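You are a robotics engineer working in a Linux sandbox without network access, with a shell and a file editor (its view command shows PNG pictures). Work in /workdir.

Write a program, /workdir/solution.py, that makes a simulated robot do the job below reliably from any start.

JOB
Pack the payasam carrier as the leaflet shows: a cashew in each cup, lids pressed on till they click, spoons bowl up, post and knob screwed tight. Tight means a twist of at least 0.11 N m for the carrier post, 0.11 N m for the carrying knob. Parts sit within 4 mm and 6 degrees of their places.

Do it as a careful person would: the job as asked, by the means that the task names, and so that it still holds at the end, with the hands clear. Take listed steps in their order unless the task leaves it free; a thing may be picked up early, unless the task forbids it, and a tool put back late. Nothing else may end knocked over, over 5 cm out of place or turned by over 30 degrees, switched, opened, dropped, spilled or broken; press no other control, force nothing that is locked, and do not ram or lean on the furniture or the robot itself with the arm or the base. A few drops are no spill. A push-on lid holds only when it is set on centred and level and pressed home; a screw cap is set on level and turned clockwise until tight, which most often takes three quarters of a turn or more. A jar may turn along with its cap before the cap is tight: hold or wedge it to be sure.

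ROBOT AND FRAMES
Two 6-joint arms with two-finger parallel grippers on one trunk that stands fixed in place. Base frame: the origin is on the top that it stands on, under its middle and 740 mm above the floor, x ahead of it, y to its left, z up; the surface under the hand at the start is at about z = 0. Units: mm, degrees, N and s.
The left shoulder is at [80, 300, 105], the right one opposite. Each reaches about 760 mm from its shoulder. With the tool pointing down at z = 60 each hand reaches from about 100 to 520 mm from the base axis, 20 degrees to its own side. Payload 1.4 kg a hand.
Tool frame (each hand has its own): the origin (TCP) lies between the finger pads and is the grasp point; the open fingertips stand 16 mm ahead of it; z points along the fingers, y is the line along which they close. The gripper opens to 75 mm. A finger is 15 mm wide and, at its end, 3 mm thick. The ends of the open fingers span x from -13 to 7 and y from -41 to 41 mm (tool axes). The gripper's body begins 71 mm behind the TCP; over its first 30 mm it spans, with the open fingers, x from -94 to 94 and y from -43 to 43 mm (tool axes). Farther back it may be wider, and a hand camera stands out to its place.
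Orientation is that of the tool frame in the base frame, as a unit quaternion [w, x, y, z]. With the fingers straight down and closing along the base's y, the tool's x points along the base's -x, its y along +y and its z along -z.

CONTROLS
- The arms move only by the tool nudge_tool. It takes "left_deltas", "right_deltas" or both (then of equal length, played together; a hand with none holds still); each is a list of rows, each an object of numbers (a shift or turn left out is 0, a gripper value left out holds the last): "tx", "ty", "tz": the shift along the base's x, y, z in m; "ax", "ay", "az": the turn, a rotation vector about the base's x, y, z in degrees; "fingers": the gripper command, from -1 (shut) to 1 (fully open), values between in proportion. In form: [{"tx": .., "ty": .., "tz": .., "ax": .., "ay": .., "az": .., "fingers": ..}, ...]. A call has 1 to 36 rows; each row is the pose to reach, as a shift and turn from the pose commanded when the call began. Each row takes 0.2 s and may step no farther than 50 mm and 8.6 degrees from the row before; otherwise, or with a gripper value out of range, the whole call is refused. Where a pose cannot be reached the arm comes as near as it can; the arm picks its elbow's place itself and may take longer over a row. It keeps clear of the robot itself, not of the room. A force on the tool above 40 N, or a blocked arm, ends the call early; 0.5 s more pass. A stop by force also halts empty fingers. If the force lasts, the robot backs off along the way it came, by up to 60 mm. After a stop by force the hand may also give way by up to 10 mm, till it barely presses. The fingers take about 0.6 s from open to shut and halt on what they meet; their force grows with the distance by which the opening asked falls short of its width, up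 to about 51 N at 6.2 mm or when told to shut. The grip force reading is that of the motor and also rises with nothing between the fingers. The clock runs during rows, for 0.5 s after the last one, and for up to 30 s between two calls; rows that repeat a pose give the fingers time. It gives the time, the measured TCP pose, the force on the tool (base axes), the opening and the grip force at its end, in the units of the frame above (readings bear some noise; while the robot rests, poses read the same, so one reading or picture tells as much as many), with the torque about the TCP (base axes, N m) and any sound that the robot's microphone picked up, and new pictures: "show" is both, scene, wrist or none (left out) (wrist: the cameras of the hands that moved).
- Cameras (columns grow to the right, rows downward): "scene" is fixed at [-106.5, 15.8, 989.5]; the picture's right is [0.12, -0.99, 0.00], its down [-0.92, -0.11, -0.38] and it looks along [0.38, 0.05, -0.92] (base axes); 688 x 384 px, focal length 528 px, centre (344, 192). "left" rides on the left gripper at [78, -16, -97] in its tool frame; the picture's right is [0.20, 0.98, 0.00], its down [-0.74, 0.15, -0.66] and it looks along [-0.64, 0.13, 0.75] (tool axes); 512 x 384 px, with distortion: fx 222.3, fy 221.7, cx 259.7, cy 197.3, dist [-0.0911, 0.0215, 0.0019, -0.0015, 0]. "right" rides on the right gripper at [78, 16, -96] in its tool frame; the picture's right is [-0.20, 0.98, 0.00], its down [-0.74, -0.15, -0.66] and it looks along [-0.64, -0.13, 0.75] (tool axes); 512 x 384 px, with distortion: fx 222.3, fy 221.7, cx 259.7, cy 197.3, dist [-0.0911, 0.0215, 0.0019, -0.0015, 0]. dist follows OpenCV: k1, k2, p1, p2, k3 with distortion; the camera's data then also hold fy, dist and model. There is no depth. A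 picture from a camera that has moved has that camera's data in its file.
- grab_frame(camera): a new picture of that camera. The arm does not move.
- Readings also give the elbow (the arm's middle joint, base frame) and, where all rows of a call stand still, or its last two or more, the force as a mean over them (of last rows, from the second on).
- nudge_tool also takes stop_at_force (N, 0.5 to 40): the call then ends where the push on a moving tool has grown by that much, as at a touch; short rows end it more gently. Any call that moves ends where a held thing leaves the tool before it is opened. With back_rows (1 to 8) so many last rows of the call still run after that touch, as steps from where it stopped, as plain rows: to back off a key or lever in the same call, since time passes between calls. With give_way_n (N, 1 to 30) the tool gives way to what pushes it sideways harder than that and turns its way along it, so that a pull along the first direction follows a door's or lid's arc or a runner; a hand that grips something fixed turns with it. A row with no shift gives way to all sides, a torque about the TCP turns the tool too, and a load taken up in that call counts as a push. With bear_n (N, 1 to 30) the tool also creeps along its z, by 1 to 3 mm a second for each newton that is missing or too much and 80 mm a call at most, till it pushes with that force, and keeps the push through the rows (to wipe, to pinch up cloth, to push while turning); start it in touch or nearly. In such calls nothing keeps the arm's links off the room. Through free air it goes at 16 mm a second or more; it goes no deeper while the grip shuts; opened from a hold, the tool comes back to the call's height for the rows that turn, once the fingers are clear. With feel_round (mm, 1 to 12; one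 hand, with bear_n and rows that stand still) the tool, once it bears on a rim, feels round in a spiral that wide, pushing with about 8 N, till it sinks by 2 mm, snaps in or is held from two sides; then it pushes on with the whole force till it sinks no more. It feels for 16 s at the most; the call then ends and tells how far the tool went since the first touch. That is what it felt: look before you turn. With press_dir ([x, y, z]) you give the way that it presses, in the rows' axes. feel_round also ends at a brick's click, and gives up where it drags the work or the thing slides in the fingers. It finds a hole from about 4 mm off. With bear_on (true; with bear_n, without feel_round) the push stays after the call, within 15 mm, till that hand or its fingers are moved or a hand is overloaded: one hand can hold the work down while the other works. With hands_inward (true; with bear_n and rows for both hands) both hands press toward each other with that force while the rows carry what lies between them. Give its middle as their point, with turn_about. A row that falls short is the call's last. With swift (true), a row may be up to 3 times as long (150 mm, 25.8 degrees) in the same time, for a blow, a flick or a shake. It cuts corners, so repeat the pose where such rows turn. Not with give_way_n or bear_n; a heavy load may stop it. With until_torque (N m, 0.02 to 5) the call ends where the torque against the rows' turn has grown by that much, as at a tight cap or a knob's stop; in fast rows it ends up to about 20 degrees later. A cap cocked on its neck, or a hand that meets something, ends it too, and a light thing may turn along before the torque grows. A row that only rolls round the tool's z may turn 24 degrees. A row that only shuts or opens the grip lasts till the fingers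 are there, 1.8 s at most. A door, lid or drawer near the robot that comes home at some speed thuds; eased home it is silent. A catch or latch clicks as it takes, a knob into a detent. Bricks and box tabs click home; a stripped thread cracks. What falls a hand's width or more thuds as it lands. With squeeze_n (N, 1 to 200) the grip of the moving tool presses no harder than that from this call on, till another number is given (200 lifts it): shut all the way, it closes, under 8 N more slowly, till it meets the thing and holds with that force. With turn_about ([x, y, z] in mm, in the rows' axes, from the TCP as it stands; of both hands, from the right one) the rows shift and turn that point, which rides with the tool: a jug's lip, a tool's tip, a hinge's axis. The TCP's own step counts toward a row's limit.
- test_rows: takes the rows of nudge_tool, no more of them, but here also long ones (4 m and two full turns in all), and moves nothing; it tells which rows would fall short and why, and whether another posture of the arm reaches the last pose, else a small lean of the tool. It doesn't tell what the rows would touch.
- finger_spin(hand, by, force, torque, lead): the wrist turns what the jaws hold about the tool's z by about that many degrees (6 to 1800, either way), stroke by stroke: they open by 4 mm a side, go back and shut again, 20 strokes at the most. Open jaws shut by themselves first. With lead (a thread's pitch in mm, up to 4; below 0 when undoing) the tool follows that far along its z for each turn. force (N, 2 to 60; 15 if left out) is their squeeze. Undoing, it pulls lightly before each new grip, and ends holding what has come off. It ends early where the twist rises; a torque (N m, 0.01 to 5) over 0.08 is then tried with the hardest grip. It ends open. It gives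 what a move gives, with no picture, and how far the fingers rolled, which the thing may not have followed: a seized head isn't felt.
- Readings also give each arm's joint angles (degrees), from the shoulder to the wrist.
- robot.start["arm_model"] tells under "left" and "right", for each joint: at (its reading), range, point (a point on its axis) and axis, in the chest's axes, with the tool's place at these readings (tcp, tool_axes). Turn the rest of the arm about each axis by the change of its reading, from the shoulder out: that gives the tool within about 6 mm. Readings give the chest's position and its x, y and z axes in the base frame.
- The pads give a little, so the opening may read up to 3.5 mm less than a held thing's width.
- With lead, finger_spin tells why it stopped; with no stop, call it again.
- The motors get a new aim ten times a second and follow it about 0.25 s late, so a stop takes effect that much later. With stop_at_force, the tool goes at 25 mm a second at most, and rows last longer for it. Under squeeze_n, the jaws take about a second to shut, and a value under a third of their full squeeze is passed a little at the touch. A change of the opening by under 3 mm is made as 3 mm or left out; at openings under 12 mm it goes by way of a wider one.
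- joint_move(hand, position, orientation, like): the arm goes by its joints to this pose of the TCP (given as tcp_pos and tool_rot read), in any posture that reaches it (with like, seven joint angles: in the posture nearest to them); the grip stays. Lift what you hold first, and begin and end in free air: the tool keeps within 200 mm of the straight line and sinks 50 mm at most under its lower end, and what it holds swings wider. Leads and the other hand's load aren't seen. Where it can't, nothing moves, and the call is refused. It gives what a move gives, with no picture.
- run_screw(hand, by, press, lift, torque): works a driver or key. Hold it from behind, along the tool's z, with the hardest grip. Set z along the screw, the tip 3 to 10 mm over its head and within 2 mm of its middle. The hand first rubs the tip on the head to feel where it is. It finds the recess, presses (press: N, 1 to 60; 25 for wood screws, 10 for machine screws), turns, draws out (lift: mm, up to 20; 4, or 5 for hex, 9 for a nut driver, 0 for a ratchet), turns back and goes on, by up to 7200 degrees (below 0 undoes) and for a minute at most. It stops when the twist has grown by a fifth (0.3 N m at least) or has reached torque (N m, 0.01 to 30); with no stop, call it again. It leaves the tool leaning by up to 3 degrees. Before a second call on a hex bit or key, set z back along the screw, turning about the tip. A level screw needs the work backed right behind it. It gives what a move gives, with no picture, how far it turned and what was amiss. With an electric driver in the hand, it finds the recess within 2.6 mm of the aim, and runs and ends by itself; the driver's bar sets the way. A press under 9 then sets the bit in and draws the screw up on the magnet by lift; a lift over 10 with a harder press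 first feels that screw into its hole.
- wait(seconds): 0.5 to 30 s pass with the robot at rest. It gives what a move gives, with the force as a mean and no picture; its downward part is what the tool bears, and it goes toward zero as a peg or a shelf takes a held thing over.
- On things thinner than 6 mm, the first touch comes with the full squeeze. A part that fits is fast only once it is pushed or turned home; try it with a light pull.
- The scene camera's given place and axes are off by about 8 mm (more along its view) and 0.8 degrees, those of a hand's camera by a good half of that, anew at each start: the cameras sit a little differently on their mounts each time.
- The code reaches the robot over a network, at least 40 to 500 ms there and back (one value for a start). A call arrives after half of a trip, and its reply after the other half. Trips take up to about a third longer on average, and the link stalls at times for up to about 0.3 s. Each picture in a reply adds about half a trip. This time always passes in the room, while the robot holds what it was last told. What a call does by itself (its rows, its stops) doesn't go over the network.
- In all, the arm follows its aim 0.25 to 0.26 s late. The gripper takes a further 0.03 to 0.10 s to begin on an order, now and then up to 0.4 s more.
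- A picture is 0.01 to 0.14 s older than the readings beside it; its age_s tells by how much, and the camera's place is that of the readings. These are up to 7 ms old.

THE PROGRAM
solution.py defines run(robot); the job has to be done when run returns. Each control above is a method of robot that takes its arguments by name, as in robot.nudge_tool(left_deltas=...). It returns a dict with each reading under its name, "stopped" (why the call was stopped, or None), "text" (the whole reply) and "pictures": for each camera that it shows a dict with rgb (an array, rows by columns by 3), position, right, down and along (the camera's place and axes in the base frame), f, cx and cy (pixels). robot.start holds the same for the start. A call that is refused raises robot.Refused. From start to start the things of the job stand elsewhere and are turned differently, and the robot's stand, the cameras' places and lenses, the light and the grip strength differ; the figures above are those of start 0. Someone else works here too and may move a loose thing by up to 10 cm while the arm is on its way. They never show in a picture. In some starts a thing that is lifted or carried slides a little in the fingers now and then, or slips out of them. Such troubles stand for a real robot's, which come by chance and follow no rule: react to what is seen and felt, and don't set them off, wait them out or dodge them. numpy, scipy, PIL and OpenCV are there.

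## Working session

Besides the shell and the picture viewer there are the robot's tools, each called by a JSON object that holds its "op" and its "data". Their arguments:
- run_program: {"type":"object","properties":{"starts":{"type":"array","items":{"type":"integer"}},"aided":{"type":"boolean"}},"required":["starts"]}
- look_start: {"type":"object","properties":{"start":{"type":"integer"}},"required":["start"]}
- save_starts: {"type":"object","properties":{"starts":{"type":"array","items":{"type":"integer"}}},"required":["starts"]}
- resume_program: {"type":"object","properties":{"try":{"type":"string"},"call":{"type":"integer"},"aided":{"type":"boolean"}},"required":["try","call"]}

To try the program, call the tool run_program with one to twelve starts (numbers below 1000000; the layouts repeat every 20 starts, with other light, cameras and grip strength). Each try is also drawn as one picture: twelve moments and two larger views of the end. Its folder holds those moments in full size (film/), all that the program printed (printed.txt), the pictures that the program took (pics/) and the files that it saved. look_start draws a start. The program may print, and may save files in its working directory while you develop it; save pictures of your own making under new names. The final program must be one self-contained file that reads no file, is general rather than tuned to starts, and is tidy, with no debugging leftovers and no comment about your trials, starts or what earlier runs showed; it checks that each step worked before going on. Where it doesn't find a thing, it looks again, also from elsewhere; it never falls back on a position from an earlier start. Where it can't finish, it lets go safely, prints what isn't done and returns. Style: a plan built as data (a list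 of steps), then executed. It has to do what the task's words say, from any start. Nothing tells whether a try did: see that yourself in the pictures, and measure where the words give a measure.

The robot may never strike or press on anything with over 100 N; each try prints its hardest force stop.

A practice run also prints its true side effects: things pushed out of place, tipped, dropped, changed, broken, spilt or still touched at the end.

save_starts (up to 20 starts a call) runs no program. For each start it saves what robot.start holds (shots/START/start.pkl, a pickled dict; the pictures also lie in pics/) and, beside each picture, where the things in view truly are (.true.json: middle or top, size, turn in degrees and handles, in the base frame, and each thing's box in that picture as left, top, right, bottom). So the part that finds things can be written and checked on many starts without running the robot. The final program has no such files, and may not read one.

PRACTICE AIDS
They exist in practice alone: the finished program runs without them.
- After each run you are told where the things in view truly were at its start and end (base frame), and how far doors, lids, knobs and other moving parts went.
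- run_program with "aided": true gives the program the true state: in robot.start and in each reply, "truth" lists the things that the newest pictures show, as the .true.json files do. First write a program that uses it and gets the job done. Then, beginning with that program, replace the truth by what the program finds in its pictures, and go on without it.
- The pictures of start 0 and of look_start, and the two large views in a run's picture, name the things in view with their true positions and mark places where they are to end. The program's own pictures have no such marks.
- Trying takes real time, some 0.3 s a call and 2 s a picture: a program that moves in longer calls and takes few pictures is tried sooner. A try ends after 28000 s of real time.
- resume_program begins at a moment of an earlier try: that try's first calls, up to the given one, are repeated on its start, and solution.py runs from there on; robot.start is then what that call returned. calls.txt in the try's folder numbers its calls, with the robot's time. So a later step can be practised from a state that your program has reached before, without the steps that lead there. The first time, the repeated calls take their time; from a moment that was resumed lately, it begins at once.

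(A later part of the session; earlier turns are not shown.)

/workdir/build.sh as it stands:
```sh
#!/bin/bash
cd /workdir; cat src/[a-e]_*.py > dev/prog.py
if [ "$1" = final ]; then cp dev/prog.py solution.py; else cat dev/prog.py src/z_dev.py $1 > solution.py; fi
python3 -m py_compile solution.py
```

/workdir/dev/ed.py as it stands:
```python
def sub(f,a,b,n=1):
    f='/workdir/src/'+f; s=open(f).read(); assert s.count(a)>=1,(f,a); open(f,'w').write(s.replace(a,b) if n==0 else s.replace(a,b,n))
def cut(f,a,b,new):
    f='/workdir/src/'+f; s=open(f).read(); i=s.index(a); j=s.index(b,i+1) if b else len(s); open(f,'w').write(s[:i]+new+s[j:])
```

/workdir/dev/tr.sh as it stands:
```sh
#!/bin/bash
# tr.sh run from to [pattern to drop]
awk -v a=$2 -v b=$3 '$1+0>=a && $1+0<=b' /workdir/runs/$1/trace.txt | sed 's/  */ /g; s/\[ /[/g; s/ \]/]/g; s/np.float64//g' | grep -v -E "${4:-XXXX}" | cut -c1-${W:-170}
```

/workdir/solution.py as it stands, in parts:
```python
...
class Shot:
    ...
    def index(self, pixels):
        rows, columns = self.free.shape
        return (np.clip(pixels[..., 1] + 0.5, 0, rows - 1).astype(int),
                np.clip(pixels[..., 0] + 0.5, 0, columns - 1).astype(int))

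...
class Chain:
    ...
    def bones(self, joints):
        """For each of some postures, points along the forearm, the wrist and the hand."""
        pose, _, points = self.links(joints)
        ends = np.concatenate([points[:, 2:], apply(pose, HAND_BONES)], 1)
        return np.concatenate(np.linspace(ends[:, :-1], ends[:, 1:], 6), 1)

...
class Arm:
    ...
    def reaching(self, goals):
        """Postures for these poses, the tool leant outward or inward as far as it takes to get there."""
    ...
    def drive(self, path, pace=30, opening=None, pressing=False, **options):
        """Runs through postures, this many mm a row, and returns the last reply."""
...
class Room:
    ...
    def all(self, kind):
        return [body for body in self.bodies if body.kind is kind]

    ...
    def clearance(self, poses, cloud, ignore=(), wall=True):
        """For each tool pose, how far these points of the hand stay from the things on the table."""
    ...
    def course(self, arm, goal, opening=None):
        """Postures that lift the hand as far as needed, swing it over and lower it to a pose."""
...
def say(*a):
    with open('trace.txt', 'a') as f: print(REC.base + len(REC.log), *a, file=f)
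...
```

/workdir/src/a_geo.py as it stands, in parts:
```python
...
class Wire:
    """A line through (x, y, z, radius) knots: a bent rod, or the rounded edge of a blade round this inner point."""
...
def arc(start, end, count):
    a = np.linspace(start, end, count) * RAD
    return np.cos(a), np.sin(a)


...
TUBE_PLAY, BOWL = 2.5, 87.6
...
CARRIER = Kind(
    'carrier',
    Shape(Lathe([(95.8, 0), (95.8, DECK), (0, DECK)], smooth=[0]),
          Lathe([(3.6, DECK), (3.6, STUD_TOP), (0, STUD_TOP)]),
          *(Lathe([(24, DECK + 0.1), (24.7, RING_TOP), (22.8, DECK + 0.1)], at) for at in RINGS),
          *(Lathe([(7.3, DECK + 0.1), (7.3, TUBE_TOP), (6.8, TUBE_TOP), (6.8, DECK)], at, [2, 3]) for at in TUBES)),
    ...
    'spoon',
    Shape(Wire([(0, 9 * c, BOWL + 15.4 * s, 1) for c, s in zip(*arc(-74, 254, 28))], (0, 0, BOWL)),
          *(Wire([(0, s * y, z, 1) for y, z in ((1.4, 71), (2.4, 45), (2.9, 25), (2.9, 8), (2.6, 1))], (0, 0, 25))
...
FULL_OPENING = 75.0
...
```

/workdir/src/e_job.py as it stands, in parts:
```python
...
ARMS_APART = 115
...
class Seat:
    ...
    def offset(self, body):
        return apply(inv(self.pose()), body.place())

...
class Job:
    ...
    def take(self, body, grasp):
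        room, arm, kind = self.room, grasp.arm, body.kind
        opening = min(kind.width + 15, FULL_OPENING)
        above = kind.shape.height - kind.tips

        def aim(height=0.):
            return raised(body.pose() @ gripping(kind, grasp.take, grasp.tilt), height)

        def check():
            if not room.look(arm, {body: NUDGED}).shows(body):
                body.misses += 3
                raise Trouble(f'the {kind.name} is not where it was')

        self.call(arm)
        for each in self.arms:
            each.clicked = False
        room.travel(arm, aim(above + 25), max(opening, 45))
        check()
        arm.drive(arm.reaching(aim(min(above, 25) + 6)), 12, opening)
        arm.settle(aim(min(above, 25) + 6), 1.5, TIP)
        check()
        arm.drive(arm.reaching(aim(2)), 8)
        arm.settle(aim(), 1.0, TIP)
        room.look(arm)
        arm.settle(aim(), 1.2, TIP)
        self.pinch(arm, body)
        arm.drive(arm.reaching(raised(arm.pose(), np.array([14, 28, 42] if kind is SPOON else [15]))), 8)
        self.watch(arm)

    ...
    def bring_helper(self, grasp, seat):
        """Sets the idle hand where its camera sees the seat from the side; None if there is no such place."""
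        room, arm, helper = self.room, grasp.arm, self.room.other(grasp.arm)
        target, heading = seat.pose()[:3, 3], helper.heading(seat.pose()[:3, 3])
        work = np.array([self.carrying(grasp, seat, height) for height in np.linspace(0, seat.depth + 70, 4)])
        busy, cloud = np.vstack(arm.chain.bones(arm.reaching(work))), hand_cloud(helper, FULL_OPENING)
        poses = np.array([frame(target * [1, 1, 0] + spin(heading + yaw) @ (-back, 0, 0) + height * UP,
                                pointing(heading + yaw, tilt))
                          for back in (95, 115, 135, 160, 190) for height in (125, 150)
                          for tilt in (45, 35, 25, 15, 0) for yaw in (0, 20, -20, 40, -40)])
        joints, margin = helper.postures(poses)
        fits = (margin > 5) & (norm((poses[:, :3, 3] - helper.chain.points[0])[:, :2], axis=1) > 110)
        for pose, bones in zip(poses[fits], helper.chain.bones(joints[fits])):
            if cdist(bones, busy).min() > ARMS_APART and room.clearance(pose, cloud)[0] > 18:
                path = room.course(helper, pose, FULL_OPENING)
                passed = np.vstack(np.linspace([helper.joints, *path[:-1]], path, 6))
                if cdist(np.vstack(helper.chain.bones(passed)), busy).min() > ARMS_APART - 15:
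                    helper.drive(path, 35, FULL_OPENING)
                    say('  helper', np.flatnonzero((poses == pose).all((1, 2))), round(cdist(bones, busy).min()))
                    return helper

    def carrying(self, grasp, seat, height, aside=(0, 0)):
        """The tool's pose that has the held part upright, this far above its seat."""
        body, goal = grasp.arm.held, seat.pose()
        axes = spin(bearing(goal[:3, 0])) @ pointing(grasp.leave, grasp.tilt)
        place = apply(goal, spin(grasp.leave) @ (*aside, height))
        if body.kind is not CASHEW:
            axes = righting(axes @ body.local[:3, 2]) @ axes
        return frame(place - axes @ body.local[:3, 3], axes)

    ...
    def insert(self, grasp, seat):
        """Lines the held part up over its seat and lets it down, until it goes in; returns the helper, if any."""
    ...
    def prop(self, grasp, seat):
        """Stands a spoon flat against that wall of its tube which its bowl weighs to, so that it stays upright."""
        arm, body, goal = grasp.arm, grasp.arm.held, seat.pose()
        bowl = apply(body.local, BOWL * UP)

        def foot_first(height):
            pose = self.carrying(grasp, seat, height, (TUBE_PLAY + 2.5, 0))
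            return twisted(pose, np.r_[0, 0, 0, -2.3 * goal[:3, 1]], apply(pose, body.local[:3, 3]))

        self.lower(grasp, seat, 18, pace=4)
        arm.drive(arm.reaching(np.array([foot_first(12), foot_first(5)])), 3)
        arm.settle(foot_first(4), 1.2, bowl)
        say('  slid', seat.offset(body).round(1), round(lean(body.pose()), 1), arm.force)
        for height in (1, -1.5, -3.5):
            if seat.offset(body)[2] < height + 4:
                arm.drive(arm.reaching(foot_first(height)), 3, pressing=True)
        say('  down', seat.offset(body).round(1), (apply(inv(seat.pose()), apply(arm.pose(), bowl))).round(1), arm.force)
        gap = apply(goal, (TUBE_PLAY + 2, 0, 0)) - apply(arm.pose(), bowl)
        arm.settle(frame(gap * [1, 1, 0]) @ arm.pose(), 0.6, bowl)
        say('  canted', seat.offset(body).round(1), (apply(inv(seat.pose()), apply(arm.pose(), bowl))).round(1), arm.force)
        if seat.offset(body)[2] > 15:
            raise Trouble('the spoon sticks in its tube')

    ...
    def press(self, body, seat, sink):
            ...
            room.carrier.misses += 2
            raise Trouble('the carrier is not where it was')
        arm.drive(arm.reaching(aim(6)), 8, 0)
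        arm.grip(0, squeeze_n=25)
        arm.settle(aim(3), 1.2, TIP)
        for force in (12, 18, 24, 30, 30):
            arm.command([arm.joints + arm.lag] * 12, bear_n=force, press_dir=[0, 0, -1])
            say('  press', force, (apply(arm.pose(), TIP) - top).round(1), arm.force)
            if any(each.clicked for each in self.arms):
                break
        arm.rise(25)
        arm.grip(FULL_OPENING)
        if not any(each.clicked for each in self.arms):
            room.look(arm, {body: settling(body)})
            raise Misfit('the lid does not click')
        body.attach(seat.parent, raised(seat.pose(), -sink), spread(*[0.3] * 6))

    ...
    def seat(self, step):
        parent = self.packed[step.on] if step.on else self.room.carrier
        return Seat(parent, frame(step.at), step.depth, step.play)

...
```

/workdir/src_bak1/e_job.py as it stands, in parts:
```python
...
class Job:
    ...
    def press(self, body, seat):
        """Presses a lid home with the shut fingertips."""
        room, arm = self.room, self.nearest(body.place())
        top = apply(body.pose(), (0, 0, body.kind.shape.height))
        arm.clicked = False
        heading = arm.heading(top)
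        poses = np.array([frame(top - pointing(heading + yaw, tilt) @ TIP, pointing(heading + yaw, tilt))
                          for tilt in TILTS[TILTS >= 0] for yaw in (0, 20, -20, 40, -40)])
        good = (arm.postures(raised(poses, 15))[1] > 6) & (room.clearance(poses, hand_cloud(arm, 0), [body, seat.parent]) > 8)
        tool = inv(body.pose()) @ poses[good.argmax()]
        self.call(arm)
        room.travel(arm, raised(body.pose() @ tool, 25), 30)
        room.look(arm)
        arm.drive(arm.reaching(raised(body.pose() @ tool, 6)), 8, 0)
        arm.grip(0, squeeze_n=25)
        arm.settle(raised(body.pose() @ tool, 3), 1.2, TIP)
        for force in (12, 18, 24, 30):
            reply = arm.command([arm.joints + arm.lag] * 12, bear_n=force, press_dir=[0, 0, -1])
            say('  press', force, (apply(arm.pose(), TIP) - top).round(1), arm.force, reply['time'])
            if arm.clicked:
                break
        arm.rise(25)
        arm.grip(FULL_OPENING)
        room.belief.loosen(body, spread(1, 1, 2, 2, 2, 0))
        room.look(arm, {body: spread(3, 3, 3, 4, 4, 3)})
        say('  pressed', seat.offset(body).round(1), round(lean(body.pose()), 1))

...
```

{"op": "run_program", "data": {"starts": [5,18,8], "aided": true}}

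```text
start 5: the program ran to its end; ended at 361 s after 256 calls; force stops 0; side effects: none; picture: runs/026_start5/film.png
truly, at the start (base frame, mm): carrier base middle [315.0, 120.0, 22.0], turned -90.0 degrees; payasam cup middle [247.0, 289.0, 32.0], turned 83.0 degrees; payasam spoon middle [414.0, -40.0, 56.0], turned -90.0 degrees; payasam cup middle [218.0, 431.0, 32.0], turned 21.0 degrees; fried cashew middle [407.0, 472.0, 9.0], turned 20.0 degrees; payasam spoon middle [414.0, -90.0, 56.0], turned -90.0 degrees; payasam cup middle [362.0, 292.0, 32.0], turned 65.0 degrees; fried cashew middle [206.0, 353.0, 9.0], turned 21.0 degrees; payasam spoon middle [414.0, -140.0, 56.0], turned -90.0 degrees; payasam cup middle [324.0, 394.0, 32.0], turned 112.0 degrees; fried cashew middle [396.0, 368.0, 9.0], turned 86.0 degrees; payasam spoon middle [414.0, -190.0, 56.0], turned -90.0 degrees; keeper plate middle [265.0, -233.0, 10.0], turned 90.0 degrees; thick washer middle [350.0, -198.0, 8.0], turned 90.0 degrees; cup lid middle [241.0, -33.0, 10.0], turned 124.0 degrees; cup lid middle [238.0, -131.0, 10.0], turned -61.0 degrees
truly, at the end (base frame, mm): carrier base middle [315.0, 120.0, 22.0], turned -90.0 degrees; payasam cup middle [247.0, 289.0, 32.0], turned 83.0 degrees; payasam spoon middle [397.0, 120.0, 59.0], turned -91.0 degrees; payasam cup middle [218.0, 431.0, 32.0], turned 21.0 degrees; fried cashew middle [407.0, 472.0, 9.0], turned 20.0 degrees; payasam spoon middle [318.0, 198.0, 59.0], turned -90.0 degrees; payasam cup middle [362.0, 292.0, 32.0], turned 65.0 degrees; fried cashew middle [206.0, 353.0, 9.0], turned 21.0 degrees; payasam spoon middle [317.0, 42.0, 59.0], turned -90.0 degrees; payasam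 cup middle [324.0, 394.0, 32.0], turned 112.0 degrees; fried cashew middle [396.0, 368.0, 9.0], turned 86.0 degrees; payasam spoon middle [240.0, 120.0, 59.0], turned -92.0 degrees; keeper plate middle [265.0, -233.0, 10.0], turned 90.0 degrees; thick washer middle [350.0, -198.0, 8.0], turned 90.0 degrees; cup lid middle [241.0, -33.0, 10.0], turned 124.0 degrees; cup lid middle [238.0, -131.0, 10.0], turned -61.0 degrees
real 365 cpu 24

start 18: the program ran to its end; ended at 450 s after 353 calls; force stops 0; side effects: none; picture: runs/026_start18/film.png
truly, at the start (base frame, mm): carrier base middle [328.0, 121.0, 22.0], turned -91.0 degrees; payasam cup middle [290.0, 298.0, 32.0], turned -51.0 degrees; fried cashew middle [247.0, 475.0, 9.0], turned 90.0 degrees; payasam spoon middle [414.0, -40.0, 56.0], turned -90.0 degrees; payasam cup middle [262.0, 421.0, 32.0], turned 89.0 degrees; fried cashew middle [413.0, 344.0, 9.0], turned 143.0 degrees; payasam spoon middle [414.0, -90.0, 56.0], turned -90.0 degrees; payasam cup middle [375.0, 290.0, 32.0], turned 90.0 degrees; fried cashew middle [192.0, 433.0, 5.0], turned -77.0 degrees; payasam spoon middle [414.0, -140.0, 56.0], turned -90.0 degrees; payasam cup middle [389.0, 413.0, 32.0], turned -6.0 degrees; fried cashew middle [426.0, 492.0, 9.0], turned 167.0 degrees; payasam spoon middle [414.0, -190.0, 56.0], turned -90.0 degrees; keeper plate middle [265.0, -233.0, 10.0], turned 90.0 degrees; thick washer middle [350.0, -198.0, 8.0], turned 90.0 degrees; cup lid middle [253.0, -45.0, 10.0], turned 90.0 degrees
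truly, at the end (base frame, mm): carrier base middle [328.0, 121.0, 22.0], turned -91.0 degrees; payasam cup middle [290.0, 298.0, 32.0], turned -51.0 degrees; payasam spoon middle [409.0, 119.0, 59.0], turned -96.0 degrees; payasam spoon middle [333.0, 199.0, 59.0], turned -91.0 degrees; payasam cup middle [375.0, 290.0, 32.0], turned 90.0 degrees; fried cashew middle [192.0, 433.0, 5.0], turned -77.0 degrees; payasam spoon middle [330.0, 43.0, 59.0], turned -92.0 degrees; payasam cup middle [389.0, 413.0, 32.0], turned -6.0 degrees; payasam spoon middle [252.0, 123.0, 59.0], turned -88.0 degrees; keeper plate middle [265.0, -233.0, 10.0], turned 90.0 degrees; thick washer middle [350.0, -198.0, 8.0], turned 90.0 degrees; cup lid middle [253.0, -45.0, 10.0], turned 90.0 degrees; cup lid middle [253.0, -130.0, 10.0], turned 90.0 degrees; cup lid middle [337.0, -45.0, 10.0], turned 90.0 degrees; cup lid middle [337.0, -130.0, 10.0], turned 90.0 degrees; carrier post middle [413.0, -250.0, 50.0], turned 90.0 degrees
spoon in tube 1: the spoon does not sit right
spoon in tube 3: a place is out of the left arm's reach
real 470 cpu 31

start 8: the program ran to its end; ended at 434 s after 337 calls; force stops 0; side effects: none; picture: runs/026_start8/film.png
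truly, at the start (base frame, mm): carrier base middle [315.0, 120.0, 22.0], turned -90.0 degrees; payasam cup middle [277.0, 320.0, 32.0], turned -74.0 degrees; fried cashew middle [247.0, 475.0, 9.0], turned 90.0 degrees; payasam spoon middle [414.0, -40.0, 56.0], turned -90.0 degrees; payasam cup middle [276.0, 403.0, 32.0], turned -81.0 degrees; fried cashew middle [288.0, 460.0, 9.0], turned 96.0 degrees; payasam spoon middle [414.0, -90.0, 56.0], turned -90.0 degrees; payasam cup middle [392.0, 288.0, 32.0], turned 180.0 degrees; fried cashew middle [190.0, 466.0, 5.0], turned -87.0 degrees; payasam spoon middle [414.0, -140.0, 56.0], turned -90.0 degrees; payasam cup middle [375.0, 380.0, 32.0], turned 90.0 degrees; fried cashew middle [338.0, 257.0, 9.0], turned 32.0 degrees; payasam spoon middle [414.0, -190.0, 56.0], turned -90.0 degrees; keeper plate middle [265.0, -233.0, 10.0], turned 90.0 degrees; thick washer middle [191.0, -58.0, 4.0], turned -127.0 degrees; cup lid middle [253.0, -45.0, 10.0], turned 90.0 degrees
truly, at the end (base frame, mm): carrier base middle [315.0, 120.0, 22.0], turned -90.0 degrees; payasam cup middle [277.0, 320.0, 32.0], turned -74.0 degrees; fried cashew middle [247.0, 475.0, 9.0], turned 90.0 degrees; payasam spoon middle [395.0, 120.0, 59.0], turned -90.0 degrees; payasam cup middle [276.0, 403.0, 32.0], turned -81.0 degrees; fried cashew middle [288.0, 460.0, 9.0], turned 96.0 degrees; payasam spoon middle [318.0, 198.0, 59.0], turned -91.0 degrees; payasam cup middle [392.0, 288.0, 32.0], turned 180.0 degrees; fried cashew middle [190.0, 466.0, 5.0], turned -87.0 degrees; payasam spoon middle [318.0, 42.0, 59.0], turned -91.0 degrees; payasam cup middle [375.0, 380.0, 32.0], turned 90.0 degrees; fried cashew middle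 [338.0, 257.0, 9.0], turned 32.0 degrees; payasam spoon middle [241.0, 120.0, 59.0], turned -89.0 degrees; keeper plate middle [265.0, -233.0, 10.0], turned 90.0 degrees; thick washer middle [191.0, -58.0, 4.0], turned -127.0 degrees; cup lid middle [253.0, -45.0, 10.0], turned 90.0 degrees
spoon in tube 2: the spoon does not sit right
real 446 cpu 29
```

```bash
cd /workdir; python3 dev/t12.py 026 | sed 's/  */ /g; s/\[ /[/g' | cut -c1-220; grep -c 'other arm' runs/026*/trace.txt; grep -h ' helper' runs/026*/trace.txt | awk '{printf "%s:%s ",$3,$4}'
```

```text
18 105 | [4. 0.4] z59 t6 ; [5. -0.6] z58 t8 ; [5. -0.6] z58 t8 | est [2.7 -0.1 0. ] [6.6 -0.6] 2.9 0.46 | [9.3 -1.1 -0.4] [3.8 -0.6 87. ] [-1.4 1.6 1.5] [9.3 -1.1 -0.4] [3.8 -0.6 87. ] [-1.4 1.6 1.5]
18 165 | [3. -0.6] z63 t2 ; [3. -0.6] z59 t2 ; [3. -0.6] z59 t2 | est [2.7 -0. 0. ] [2.4 -0.5] 0.3 0.39 | [5.2 0.3 5. ] [0.7 0. 92.5] [-2.7 2.5 -0.7] [8.4 0.1 4.5] [4. -0.4 92. ] [-1.6 -0.2 0.6]
18 205 | [3.6 0. ] z59 t3 ; [3.6 0. ] z59 t3 ; [3.6 0. ] z59 t3 | est [1.6 -0.3 0. ] [4.2 -0.2] 2.0 0.51 | [7.4 -0.5 -0.5] [2.3 -0.5 87. ] [-0.4 -0.8 4.7] [9. -0.7 -0.2] [3.7 -0.5 87.2] [-1.6 -0.4 2.2]
18 260 | | est [] | [7. 1.1 -0.6] [2.3 0.6 86.9] [-0.6 -2.2 1. ] [8.7 0.9 -0.3] [3.9 0.1 87.2] [-0.9 2.3 3.5]
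18 299 | [2. -0.4] z61 t1 ; [2. 0.6] z59 t0 ; [2. 0.6] z59 t0 | est [2.7 -0. -0. ] [0.3 0.2] 1.3 0.45 | [5.1 -1.1 1.2] [0.8 -1. 88.7] [0.6 -1.5 0.8] [7.9 -0.6 1.2] [4. -0.5 88.7] [-3.1 4. -3.9]
18 339 | [3.4 -0. ] z64 t2 ; [3.4 -0. ] z59 t2 ; [3.4 -0. ] z59 t2 | est [3.2 -0.3 -0. ] [1.7 0.5] 0.9 0.34 | [4.8 1. 5.2] [1. 0.7 92.7] [2.8 3.9 1.4] [7.9 0.8 4.9] [4.1 0.1 92.5] [-4.3 -2.9 -2.1]
t5 105 | [4. 0.] z59 t5 ; [4. 0.] z59 t5 ; [4. 0.] z59 t5 | est [-0.5 0.1 0. ] [5.6 -0.8] 4.2 0.51 | [4.7 -0. 0.4] [1. -0.1 88. ] [0.9 0. 5.1] [7.5 0. 0.2] [3.8 -0.3 87.8] [-4.9 1.1 -0.7]
t5 157 | [3. 0.] z59 t2 ; [3. 0.] z59 t2 ; [3. 0.] z59 t2 | est [2.4 -0. 0. ] [3.1 0.2] 0.7 0.4 | [6.7 -0.3 -0.1] [2.4 -0.3 87.4] [1.6 -0.1 3.2] [8.3 -0.2 -0.1] [3.4 -0. 87.4] [-1.4 -1.6 0.6]
t5 201 | [3. 0.] z63 t1 ; [3. 0.] z59 t2 ; [3. 0.] z59 t2 | est [2.6 0.1 0. ] [2.5 0.1] 0.2 0.38 | [5.2 0.2 5.1] [1.3 0.2 92.6] [1.4 5.5 1.3] [7.7 0.5 4.1] [3.4 -0. 91.6] [-0.5 1.7 -1. ]
t5 241 | [3. 0.] z59 t1 ; [2. 0.] z59 t0 ; [2. 0.] z59 t0 | est [3.3 -0.1 -0. ] [-0.6 0.6] 2.4 0.4 | [5. -0.1 0.6] [0.8 -0.3 88.1] [2.5 5.1 2.3] [7.8 0. 0.4] [3.6 -0.5 87.9] [-2.6 -3.6 -1.9]
t8 112 | [3. 0.] z59 t1 ; [3. 0.] z59 t0 ; [3. 0.] z59 t0 | est [2.2 -0.1 -0. ] [1.8 -0.2] 0.1 0.5 | [5.2 0.5 -1.1] [1.1 0.4 86.4] [-1.2 2.8 2. ] [7.9 0.4 -0.3] [3.9 -0.1 87.2] [-1.3 1.1 1.9]
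t8 164 | [3. 0.] z59 t5 ; [5. 0.] z58 t8 ; [5. 0.] z58 t8 | est [2.7 -0. 0. ] [7.2 -0.2] 3.1 0.4 | [7.7 -0.6 0.1] [3.3 -0.3 87.6] [-1.1 -0.3 3.6] [10. -1.1 0. ] [5. -0.5 87.5] [-1. 0.1 1.8]
t8 218 | [1. 0.] z63 t0 ; [3. 0.] z59 t2 ; [3. 0.] z59 t2 | est [2. 0.1 -0. ] [3.5 0.1] 1.1 0.39 | [4.8 0.1 2.6] [0.8 0.1 90.1] [0.1 -0.6 0.7] [8. 0.5 3.5] [4.3 0.4 91. ] [-0.3 -0.3 -1.5]
t8 269 | [4. 0.] z60 t5 ; [4. 0.] z59 t6 ; [4. 0.] z59 t6 | est [3.2 0.1 0. ] [6.4 -0.7] 2.4 0.44 | [4. 0.3 3.3] [0.3 0.1 90.8] [-0.1 1.9 2. ] [8. 1.5 3.3] [4.6 0.8 90.8] [0.6 1.8 1.4]
t8 322 | [3. 0.] z59 t2 ; [3. 0.] z59 t2 ; [3. 0.] z59 t2 | est [1.9 0.1 -0. ] [2.2 0. ] 0.4 0.3 | [3.9 0. -0.2] [0.1 -0.2 87.3] [1.3 2.6 3.5] [5.6 1. 0.1] [3.1 0.1 87.7] [-5.7 -4.4 -2.7]
runs/026_start18/trace.txt:0
runs/026_start5/trace.txt:0
runs/026_start8/trace.txt:0
[150]:118 [150]:118 [103]:123 [152]:127 [100]:125 [152]:134 [150]:125 [150]:121 [152]:125 [150]:115 [153]:132 [150]:133 [152]:125 
```

```bash
cd /workdir; W=170 dev/tr.sh 026_start18 208 270 'look|settle'
```

```text
212 placed [1.6 -0.3 0.] [4.2 -0.2] 2.0 0.51
212 TRUE spoon [3.6 0.] 59.0 tilt 3 yaw 0
212 CKPT after 17 True
212 STEP 18 spoon in tube 3
212 ROUTE spoon [411. -192. 4.] [249. 123. 7.] 5.2 right 35.0 0.0 0.0 direct
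229 width 19.9
231 TROUBLE a place is out of the left arm's reach
236 helper [152] 127
247 first [0.6 -0.4 30.1] 0.1 [1.7 4.6 1.6]
249 seen [0.4 -0.6 29.6] 0.6
253 slid [5.2 -0.2 3.1] 2.3 [-1.3 -1. -1.2]
256 down [7. 1.1 -0.6] [2.3 0.6 86.9] [-0.6 -2.2 1.]
260 canted [8.7 0.9 -0.3] [3.9 0.1 87.2] [-0.9 2.3 3.5]
267 ROUTE spoon [328. 43. 7.] [249. 123. 7.] 1.0 left 10.0 0.0 0.0 direct
```

```bash
cd /workdir; python3 - <<'E'
import sys; sys.path.insert(0,'dev')
from ed import *
f='e_job.py'
sub('a_geo.py',"Wire([(0, 9 * c, BOWL + 15.4 * s, 1) for c, s in zip(*arc(-74, 254, 28))], (0, 0, BOWL))","Wire([(-1.5, 9 * c, BOWL + 15.4 * s, 1) for c, s in zip(*arc(-74, 254, 28))], (-1.5, 0, BOWL))")
sub(f,"""        for height in (1, -1.5, -3.5):
            if seat.offset(body)[2] < height + 4:
                arm.drive(arm.reaching(foot_first(height)), 3, pressing=True)
""","""        for height in (0.5, -2.5):
            arm.drive(arm.reaching(foot_first(height)), 3, pressing=True)
""")
sub(f,"(TUBE_PLAY + 2, 0, 0)) - apply","(TUBE_PLAY + 2.5, 0, 0)) - apply")
sub(f,"-2.3 * goal[:3, 1]","-1.7 * goal[:3, 1]")
cut(f,"        for pose, bones in zip(poses[fits]","    def carrying(",'''        for pose, bones in zip(poses[fits], helper.chain.bones(joints[fits])):
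            if cdist(bones, busy).min() < ARMS_APART or room.clearance(pose, cloud)[0] < 18:
                continue
            try:
                path = room.course(helper, pose, FULL_OPENING)
            except Trouble:
                continue
            passed = np.vstack(np.linspace([helper.joints, *path[:-1]], path, 6))
            if cdist(np.vstack(helper.chain.bones(passed)), busy).min() > ARMS_APART - 15:
                helper.drive(path, 35, FULL_OPENING)
                say('  helper', np.flatnonzero((poses == pose).all((1, 2))), round(cdist(bones, busy).min()))
                return helper

''')
sub(f,"""        for each in self.arms:
            each.clicked = False
""","""        for each in self.arms:
            each.clicked = False
""")
sub(f,"            if any(each.clicked for each in self.arms):\n","            if arm.clicked:\n")
sub(f,"        if not any(each.clicked for each in self.arms):\n","        if not arm.clicked:\n")
E
./build.sh; grep -n "def run" solution.py
cat > dev/sum.sh <<'E'
#!/bin/bash
# summary of full runs
for d in /workdir/runs/$1_start*; do echo "== ${d##*_} last: $(grep CKPT $d/trace.txt | tail -1)"; grep -E 'STEP|TRUE|TROUBLE|LOST|CARRIER|relay|other arm|Trace|Error|  !' $d/trace.txt | grep -v "snap\|click" | sed 's/  */ /g; s/\[ /[/g' | awk '/STEP/{printf " |%s",$3; next} /TRUE/{x=$4;y=$5;gsub(/[][]/,"",x);gsub(/[][]/,"",y); r=sqrt(x*x+y*y); if($3!="cashew" && (r>2.9||$(NF-2)>2||($3=="spoon"&&($NF>3||$NF<-3)))) printf " T%.1f/t%s/y%s",r,$(NF-2),$NF; next} /relay/{printf " relay"; next} /other arm/{printf " GUARD"; next} /  ?!/{printf " {%s %s}",$1,substr($0,index($0,"!")+2,48); next} {printf " <%s>",$0}' | fold -w 400; echo; done
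E
chmod +x dev/sum.sh
```

```text
1702:def run(robot):
1808:def run(robot):
```

{"op": "run_program", "data": {"starts": [0,1,2,5,9,16,17,19], "aided": true}}

```text
start 0: the program ran to its end; ended at 2969 s after 1783 calls; force stops 0; side effects: none; picture: runs/027_start0/film.png
truly, at the start (base frame, mm): carrier base middle [315.0, 70.0, 22.0], turned -90.0 degrees; payasam cup middle [228.0, 220.0, 32.0], turned -132.0 degrees; payasam spoon middle [414.0, -90.0, 56.0], turned -90.0 degrees; payasam cup middle [231.0, 319.0, 32.0], turned 126.0 degrees; fried cashew middle [300.0, 354.0, 9.0], turned -56.0 degrees; payasam spoon middle [414.0, -140.0, 56.0], turned -90.0 degrees; payasam cup middle [406.0, 261.0, 32.0], turned -168.0 degrees; fried cashew middle [306.0, 434.0, 9.0], turned 56.0 degrees; payasam spoon middle [414.0, -190.0, 56.0], turned -90.0 degrees; payasam cup middle [364.0, 337.0, 32.0], turned 93.0 degrees; fried cashew middle [313.0, 249.0, 9.0], turned 26.0 degrees; payasam spoon middle [414.0, -240.0, 56.0], turned -90.0 degrees; keeper plate middle [265.0, -283.0, 10.0], turned 90.0 degrees; thick washer middle [368.0, -262.0, 8.0], turned -164.0 degrees; cup lid middle [253.0, -95.0, 10.0], turned 90.0 degrees; cup lid middle [253.0, -180.0, 10.0], turned 90.0 degrees
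truly, at the end (base frame, mm): carrier base middle [315.0, 70.0, 22.0], turned -90.0 degrees; payasam cup middle [276.0, 111.0, 35.0], turned -172.0 degrees; payasam spoon middle [317.0, 148.0, 59.0], turned -92.0 degrees; payasam cup middle [274.0, 31.0, 35.0], turned 5.0 degrees; payasam spoon middle [239.0, 70.0, 59.0], turned -90.0 degrees; payasam cup middle [354.0, 30.0, 35.0], turned 151.0 degrees; payasam spoon middle [395.0, 70.0, 59.0], turned -89.0 degrees; payasam cup middle [356.0, 110.0, 35.0], turned 70.0 degrees; payasam spoon middle [414.0, -234.0, 56.0], turned -180.0 degrees; keeper plate middle [315.0, 70.0, 74.0], turned 138.0 degrees; thick washer middle [315.0, 69.0, 84.0], turned -167.0 degrees; cup lid middle [356.0, 110.0, 60.0], turned 123.0 degrees; cup lid middle [354.0, 30.0, 60.0], turned 90.0 degrees; cup lid middle [276.0, 111.0, 60.0], turned 130.0 degrees; cup lid middle [274.0, 31.0, 60.0], turned 132.0 degrees; carrying knob middle [315.0, 70.0, 108.0], turned 147.0 degrees
washer on the post: the fingers closed to 0.7 mm on the washer
spoon in tube 1: the spoon is not where it was
spoon in tube 4: the spoon is not where it was
spoon in tube 4: the fingers closed to 3.2 mm on the spoon
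spoon in tube 4: the spoon is not where it was
spoon in tube 4: no spoon was found
spoon in tube 4: no spoon was found
spoon in tube 4: no spoon was found
spoon in tube 4: no spoon was found
Not done: spoon in tube 4
real 4028 cpu 277

start 1: the simulator could not run this start; take another

start 2: the program ran to its end; ended at 1959 s after 1159 calls; force stops 0; side effects: none; picture: runs/027_start2/film.png
truly, at the start (base frame, mm): carrier base middle [334.0, 74.0, 22.0], turned -175.0 degrees; fried cashew middle [247.0, 425.0, 9.0], turned 90.0 degrees; payasam spoon middle [408.0, -93.0, 56.0], turned -90.0 degrees; payasam cup middle [269.0, 353.0, 32.0], turned -98.0 degrees; fried cashew middle [350.0, 425.0, 9.0], turned 102.0 degrees; payasam spoon middle [408.0, -143.0, 56.0], turned -90.0 degrees; payasam cup middle [392.0, 252.0, 32.0], turned 66.0 degrees; fried cashew middle [316.0, 292.0, 9.0], turned -118.0 degrees; payasam spoon middle [409.0, -193.0, 56.0], turned -90.0 degrees; payasam cup middle [375.0, 330.0, 32.0], turned 90.0 degrees; fried cashew middle [424.0, 392.0, 9.0], turned -53.0 degrees; payasam spoon middle [409.0, -243.0, 56.0], turned -90.0 degrees; keeper plate middle [260.0, -287.0, 10.0], turned 90.0 degrees; thick washer middle [368.0, -256.0, 8.0], turned 154.0 degrees; cup lid middle [247.0, -99.0, 10.0], turned 90.0 degrees; cup lid middle [248.0, -184.0, 10.0], turned 90.0 degrees
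truly, at the end (base frame, mm): carrier base middle [334.0, 74.0, 22.0], turned -175.0 degrees; payasam cup middle [295.0, 30.0, 35.0], turned -67.0 degrees; payasam spoon middle [342.0, -4.0, 59.0], turned -80.0 degrees; payasam cup middle [370.0, 119.0, 35.0], turned -114.0 degrees; payasam spoon middle [259.0, 68.0, 59.0], turned -91.0 degrees; payasam cup middle [290.0, 111.0, 35.0], turned 37.0 degrees; payasam spoon middle [331.0, 152.0, 59.0], turned -90.0 degrees; payasam spoon middle [415.0, 80.0, 59.0], turned -86.0 degrees; keeper plate middle [333.0, 73.0, 74.0], turned 155.0 degrees; thick washer middle [334.0, 74.0, 84.0], turned -152.0 degrees; cup lid middle [295.0, 30.0, 60.0], turned 75.0 degrees; cup lid middle [370.0, 119.0, 60.0], turned 113.0 degrees; cup lid middle [376.0, 37.0, 60.0], turned 145.0 degrees; cup lid middle [290.0, 111.0, 60.0], turned 124.0 degrees; carrier post middle [334.0, 74.0, 53.0], turned 147.0 degrees; carrying knob middle [334.0, 74.0, 108.0], turned 130.0 degrees
The carrier is packed.
real 3108 cpu 200

start 5: the simulator could not run this start; take another

start 9: the program ran to its end; ended at 1627 s after 974 calls; force stops 8, the hardest at 46 N; side effects: pc washer is still touched; picture: runs/027_start9/film.png
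truly, at the start (base frame, mm): carrier base middle [315.0, -180.0, 22.0], turned -90.0 degrees; payasam cup middle [269.0, -28.0, 32.0], turned -107.0 degrees; payasam spoon middle [416.0, -342.0, 56.0], turned -91.0 degrees; payasam cup middle [265.0, 80.0, 32.0], turned 90.0 degrees; fried cashew middle [351.0, 169.0, 9.0], turned -157.0 degrees; payasam spoon middle [416.0, -392.0, 56.0], turned -91.0 degrees; payasam cup middle [375.0, -10.0, 32.0], turned 90.0 degrees; fried cashew middle [192.0, 46.0, 5.0], turned 89.0 degrees; payasam spoon middle [415.0, -442.0, 56.0], turned -91.0 degrees; payasam cup middle [403.0, 64.0, 32.0], turned -152.0 degrees; fried cashew middle [420.0, 205.0, 9.0], turned -97.0 degrees; payasam spoon middle [415.0, -492.0, 56.0], turned -91.0 degrees; keeper plate middle [266.0, -533.0, 10.0], turned 89.0 degrees; thick washer middle [351.0, -499.0, 8.0], turned 89.0 degrees; cup lid middle [256.0, -345.0, 10.0], turned 89.0 degrees; cup lid middle [255.0, -430.0, 10.0], turned 89.0 degrees
truly, at the end (base frame, mm): carrier base middle [314.0, -180.0, 22.0], turned -90.0 degrees; payasam cup middle [273.0, -139.0, 35.0], turned -107.0 degrees; payasam spoon middle [425.0, -351.0, 56.0], turned -90.0 degrees; payasam cup middle [354.0, -141.0, 35.0], turned 60.0 degrees; payasam spoon middle [426.0, -401.0, 55.0], turned -90.0 degrees; payasam cup middle [355.0, -220.0, 35.0], turned 59.0 degrees; payasam spoon middle [424.0, -451.0, 56.0], turned -90.0 degrees; payasam cup middle [273.0, -220.0, 35.0], turned 167.0 degrees; payasam spoon middle [424.0, -501.0, 56.0], turned -90.0 degrees; keeper plate middle [315.0, -180.0, 74.0], turned 160.0 degrees; thick washer middle [210.0, -402.0, 187.0], turned 112.0 degrees; cup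 lid middle [273.0, -220.0, 60.0], turned 158.0 degrees; cup lid middle [354.0, -141.0, 60.0], turned 149.0 degrees; cup lid middle [273.0, -139.0, 60.0], turned -141.0 degrees; cup lid middle [355.0, -220.0, 60.0], turned 117.0 degrees; carrier post middle [314.0, -180.0, 53.0], turned 176.0 degrees
washer on the post: the washer does not go in
washer on the post: the right arm was stopped: stopped in row 2 (right hand): the force on the tool passed its limit at 40 N (the readings are from after the stop); the commanded pose is now the measured one
washer on the post: the right arm was stopped: stopped in row 1 (right hand): the force on the tool passed its limit at 40 N (the readings are from after the stop); the commanded pose is now the measured one
washer on the post: the right arm was stopped: stopped in row 1 (right hand): the force on the tool passed its limit at 41 N (the readings are from after the stop); the commanded pose is now the measured one
washer on the post: the right arm was stopped: stopped in row 1 (right hand): the force on the tool passed its limit at 41 N (the readings are from after the stop); the commanded pose is now the measured one
washer on the post: the right arm was stopped: stopped in row 1 (right hand): the force on the tool passed its limit at 46 N (the readings are from after the stop); the commanded pose is now the measured one
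washer on the post: the right arm was stopped: stopped in row 1 (right hand): the force on the tool passed its limit at 41 N (the readings are from after the stop); the commanded pose is now the measured one
the right arm was stopped: stopped in row 1 (right hand): the force on the tool passed its limit at 41 N (the readings are from after the stop); the commanded pose is now the measured one
the right arm was stopped: stopped in row 1 (right hand): the force on the tool passed its limit at 45 N (the readings are from after the stop); the commanded pose is now the measured one
Not done: washer on the post; knob screwed on the post; spoon in tube 1; spoon in tube 2; spoon in tube 3; spoon in tube 4
real 2864 cpu 183

start 16: the program ran to its end; ended at 968 s after 522 calls; force stops 0; side effects: none; picture: runs/027_start16/film.png
truly, at the start (base frame, mm): carrier base middle [273.0, 25.0, 22.0], turned -88.0 degrees; fried cashew middle [197.0, 375.0, 9.0], turned 90.0 degrees; payasam spoon middle [359.0, -144.0, 56.0], turned -93.0 degrees; payasam cup middle [257.0, 326.0, 32.0], turned -142.0 degrees; fried cashew middle [144.0, 359.0, 5.0], turned -78.0 degrees; payasam spoon middle [356.0, -194.0, 56.0], turned -93.0 degrees; fried cashew middle [379.0, 193.0, 9.0], turned -169.0 degrees; payasam spoon middle [354.0, -244.0, 56.0], turned -93.0 degrees; payasam cup middle [303.0, 240.0, 32.0], turned -83.0 degrees; fried cashew middle [323.0, 401.0, 9.0], turned -2.0 degrees; payasam spoon middle [351.0, -294.0, 56.0], turned -93.0 degrees; keeper plate middle [200.0, -329.0, 10.0], turned 87.0 degrees; thick washer middle [287.0, -298.0, 8.0], turned 87.0 degrees; cup lid middle [198.0, -140.0, 10.0], turned 87.0 degrees; cup lid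 middle [193.0, -225.0, 10.0], turned 87.0 degrees; cup lid middle [282.0, -145.0, 10.0], turned 87.0 degrees
truly, at the end (base frame, mm): carrier base middle [273.0, 25.0, 22.0], turned -88.0 degrees; payasam cup middle [234.0, -16.0, 35.0], turned 32.0 degrees; fried cashew middle [309.0, 67.0, 52.0], turned -25.0 degrees; payasam spoon middle [359.0, -144.0, 56.0], turned -93.0 degrees; payasam cup middle [311.0, 67.0, 35.0], turned -159.0 degrees; fried cashew middle [144.0, 359.0, 5.0], turned -78.0 degrees; payasam spoon middle [356.0, -194.0, 56.0], turned -93.0 degrees; payasam cup middle [314.0, -13.0, 35.0], turned -29.0 degrees; fried cashew middle [233.0, 67.0, 52.0], turned -166.0 degrees; payasam spoon middle [354.0, -244.0, 56.0], turned -93.0 degrees; payasam cup middle [232.0, 65.0, 35.0], turned -132.0 degrees; fried cashew middle [311.0, -9.0, 52.0], turned -126.0 degrees; payasam spoon middle [351.0, -294.0, 56.0], turned -93.0 degrees; keeper plate middle [200.0, -329.0, 10.0], turned 87.0 degrees; thick washer middle [287.0, -298.0, 8.0], turned 87.0 degrees; cup lid middle [198.0, -140.0, 10.0], turned 87.0 degrees
cup 2 in its ring: the cup is not where it was
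cashew in cup 3: the cashew is not where it was
cashew in cup 3: the fingers closed to 0.0 mm on the cashew
cashew in cup 3: the cashew is not where it was
cashew in cup 3: the cashew is not where it was
cashew in cup 3: the cashew is not where it was
cashew in cup 3: the cashew is not where it was
cashew in cup 4: a place is out of the left arm's reach
cashew in cup 4: a place is out of the left arm's reach
cashew in cup 4: a place is out of the left arm's reach
cashew in cup 4: a place is out of the left arm's reach
cashew in cup 4: a place is out of the left arm's reach
cashew in cup 4: a place is out of the left arm's reach
cashew in cup 4: a place is out of the left arm's reach
Not done: cashew in cup 4; lid pressed on cup 1; lid pressed on cup 2; lid pressed on cup 3; lid pressed on cup 4; keeper plate on the post; washer on the post; knob screwed on the post; spoon in tube 1; spoon in tube 2; spoon in tube 3; spoon in tube 4
real 1738 cpu 198

start 17: the program ran to its end; ended at 950 s after 523 calls; force stops 0; side effects: none; picture: runs/027_start17/film.png
truly, at the start (base frame, mm): carrier base middle [266.0, 26.0, 22.0], turned -89.0 degrees; payasam cup middle [205.0, 209.0, 32.0], turned 90.0 degrees; payasam spoon middle [364.0, -140.0, 56.0], turned -90.0 degrees; payasam cup middle [252.0, 313.0, 32.0], turned -21.0 degrees; payasam spoon middle [364.0, -190.0, 56.0], turned -90.0 degrees; payasam cup middle [297.0, 212.0, 32.0], turned 44.0 degrees; fried cashew middle [143.0, 217.0, 5.0], turned -149.0 degrees; payasam spoon middle [364.0, -240.0, 56.0], turned -90.0 degrees; payasam cup middle [359.0, 311.0, 32.0], turned -9.0 degrees; fried cashew middle [375.0, 391.0, 9.0], turned 11.0 degrees; payasam spoon middle [364.0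, -290.0, 56.0], turned -90.0 degrees; keeper plate middle [215.0, -333.0, 10.0], turned 90.0 degrees; thick washer middle [289.0, -290.0, 8.0], turned 174.0 degrees; cup lid middle [203.0, -145.0, 10.0], turned 90.0 degrees; cup lid middle [203.0, -230.0, 10.0], turned 90.0 degrees; cup lid middle [287.0, -230.0, 10.0], turned 90.0 degrees
truly, at the end (base frame, mm): carrier base middle [266.0, 26.0, 22.0], turned -89.0 degrees; payasam cup middle [226.0, -16.0, 35.0], turned 80.0 degrees; fried cashew middle [299.0, 68.0, 52.0], turned -26.0 degrees; payasam spoon middle [364.0, -140.0, 56.0], turned -90.0 degrees; payasam cup middle [307.0, -12.0, 35.0], turned -81.0 degrees; fried cashew middle [174.0, 296.0, 9.0], turned 27.0 degrees; payasam spoon middle [364.0, -190.0, 56.0], turned -90.0 degrees; payasam cup middle [305.0, 68.0, 35.0], turned 54.0 degrees; fried cashew middle [143.0, 217.0, 5.0], turned -149.0 degrees; payasam spoon middle [364.0, -240.0, 56.0], turned -90.0 degrees; payasam cup middle [223.0, 67.0, 35.0], turned -69.0 degrees; fried cashew middle [380.0, 391.0, 9.0], turned 11.0 degrees; payasam spoon middle [364.0, -290.0, 56.0], turned -90.0 degrees; keeper plate middle [215.0, -333.0, 10.0], turned 90.0 degrees; thick washer middle [289.0, -290.0, 8.0], turned 174.0 degrees; cup lid middle [203.0, -145.0, 10.0], turned 90.0 degrees
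cashew in cup 2: the cashew is not where it was
cashew in cup 2: the fingers closed to 0.0 mm on the cashew
cashew in cup 2: the fingers closed to 3.7 mm on the cashew
cashew in cup 2: the cashew is not where it was
cashew in cup 2: the cashew is not where it was
cashew in cup 2: the cashew is not where it was
cashew in cup 2: the cashew is not where it was
Not done: cashew in cup 2; cashew in cup 3; cashew in cup 4; lid pressed on cup 1; lid pressed on cup 2; lid pressed on cup 3; lid pressed on cup 4; keeper plate on the post; washer on the post; knob screwed on the post; spoon in tube 1; spoon in tube 2; spoon in tube 3; spoon in tube 4
real 1687 cpu 172

start 19: the simulator could not run this start; take another
```

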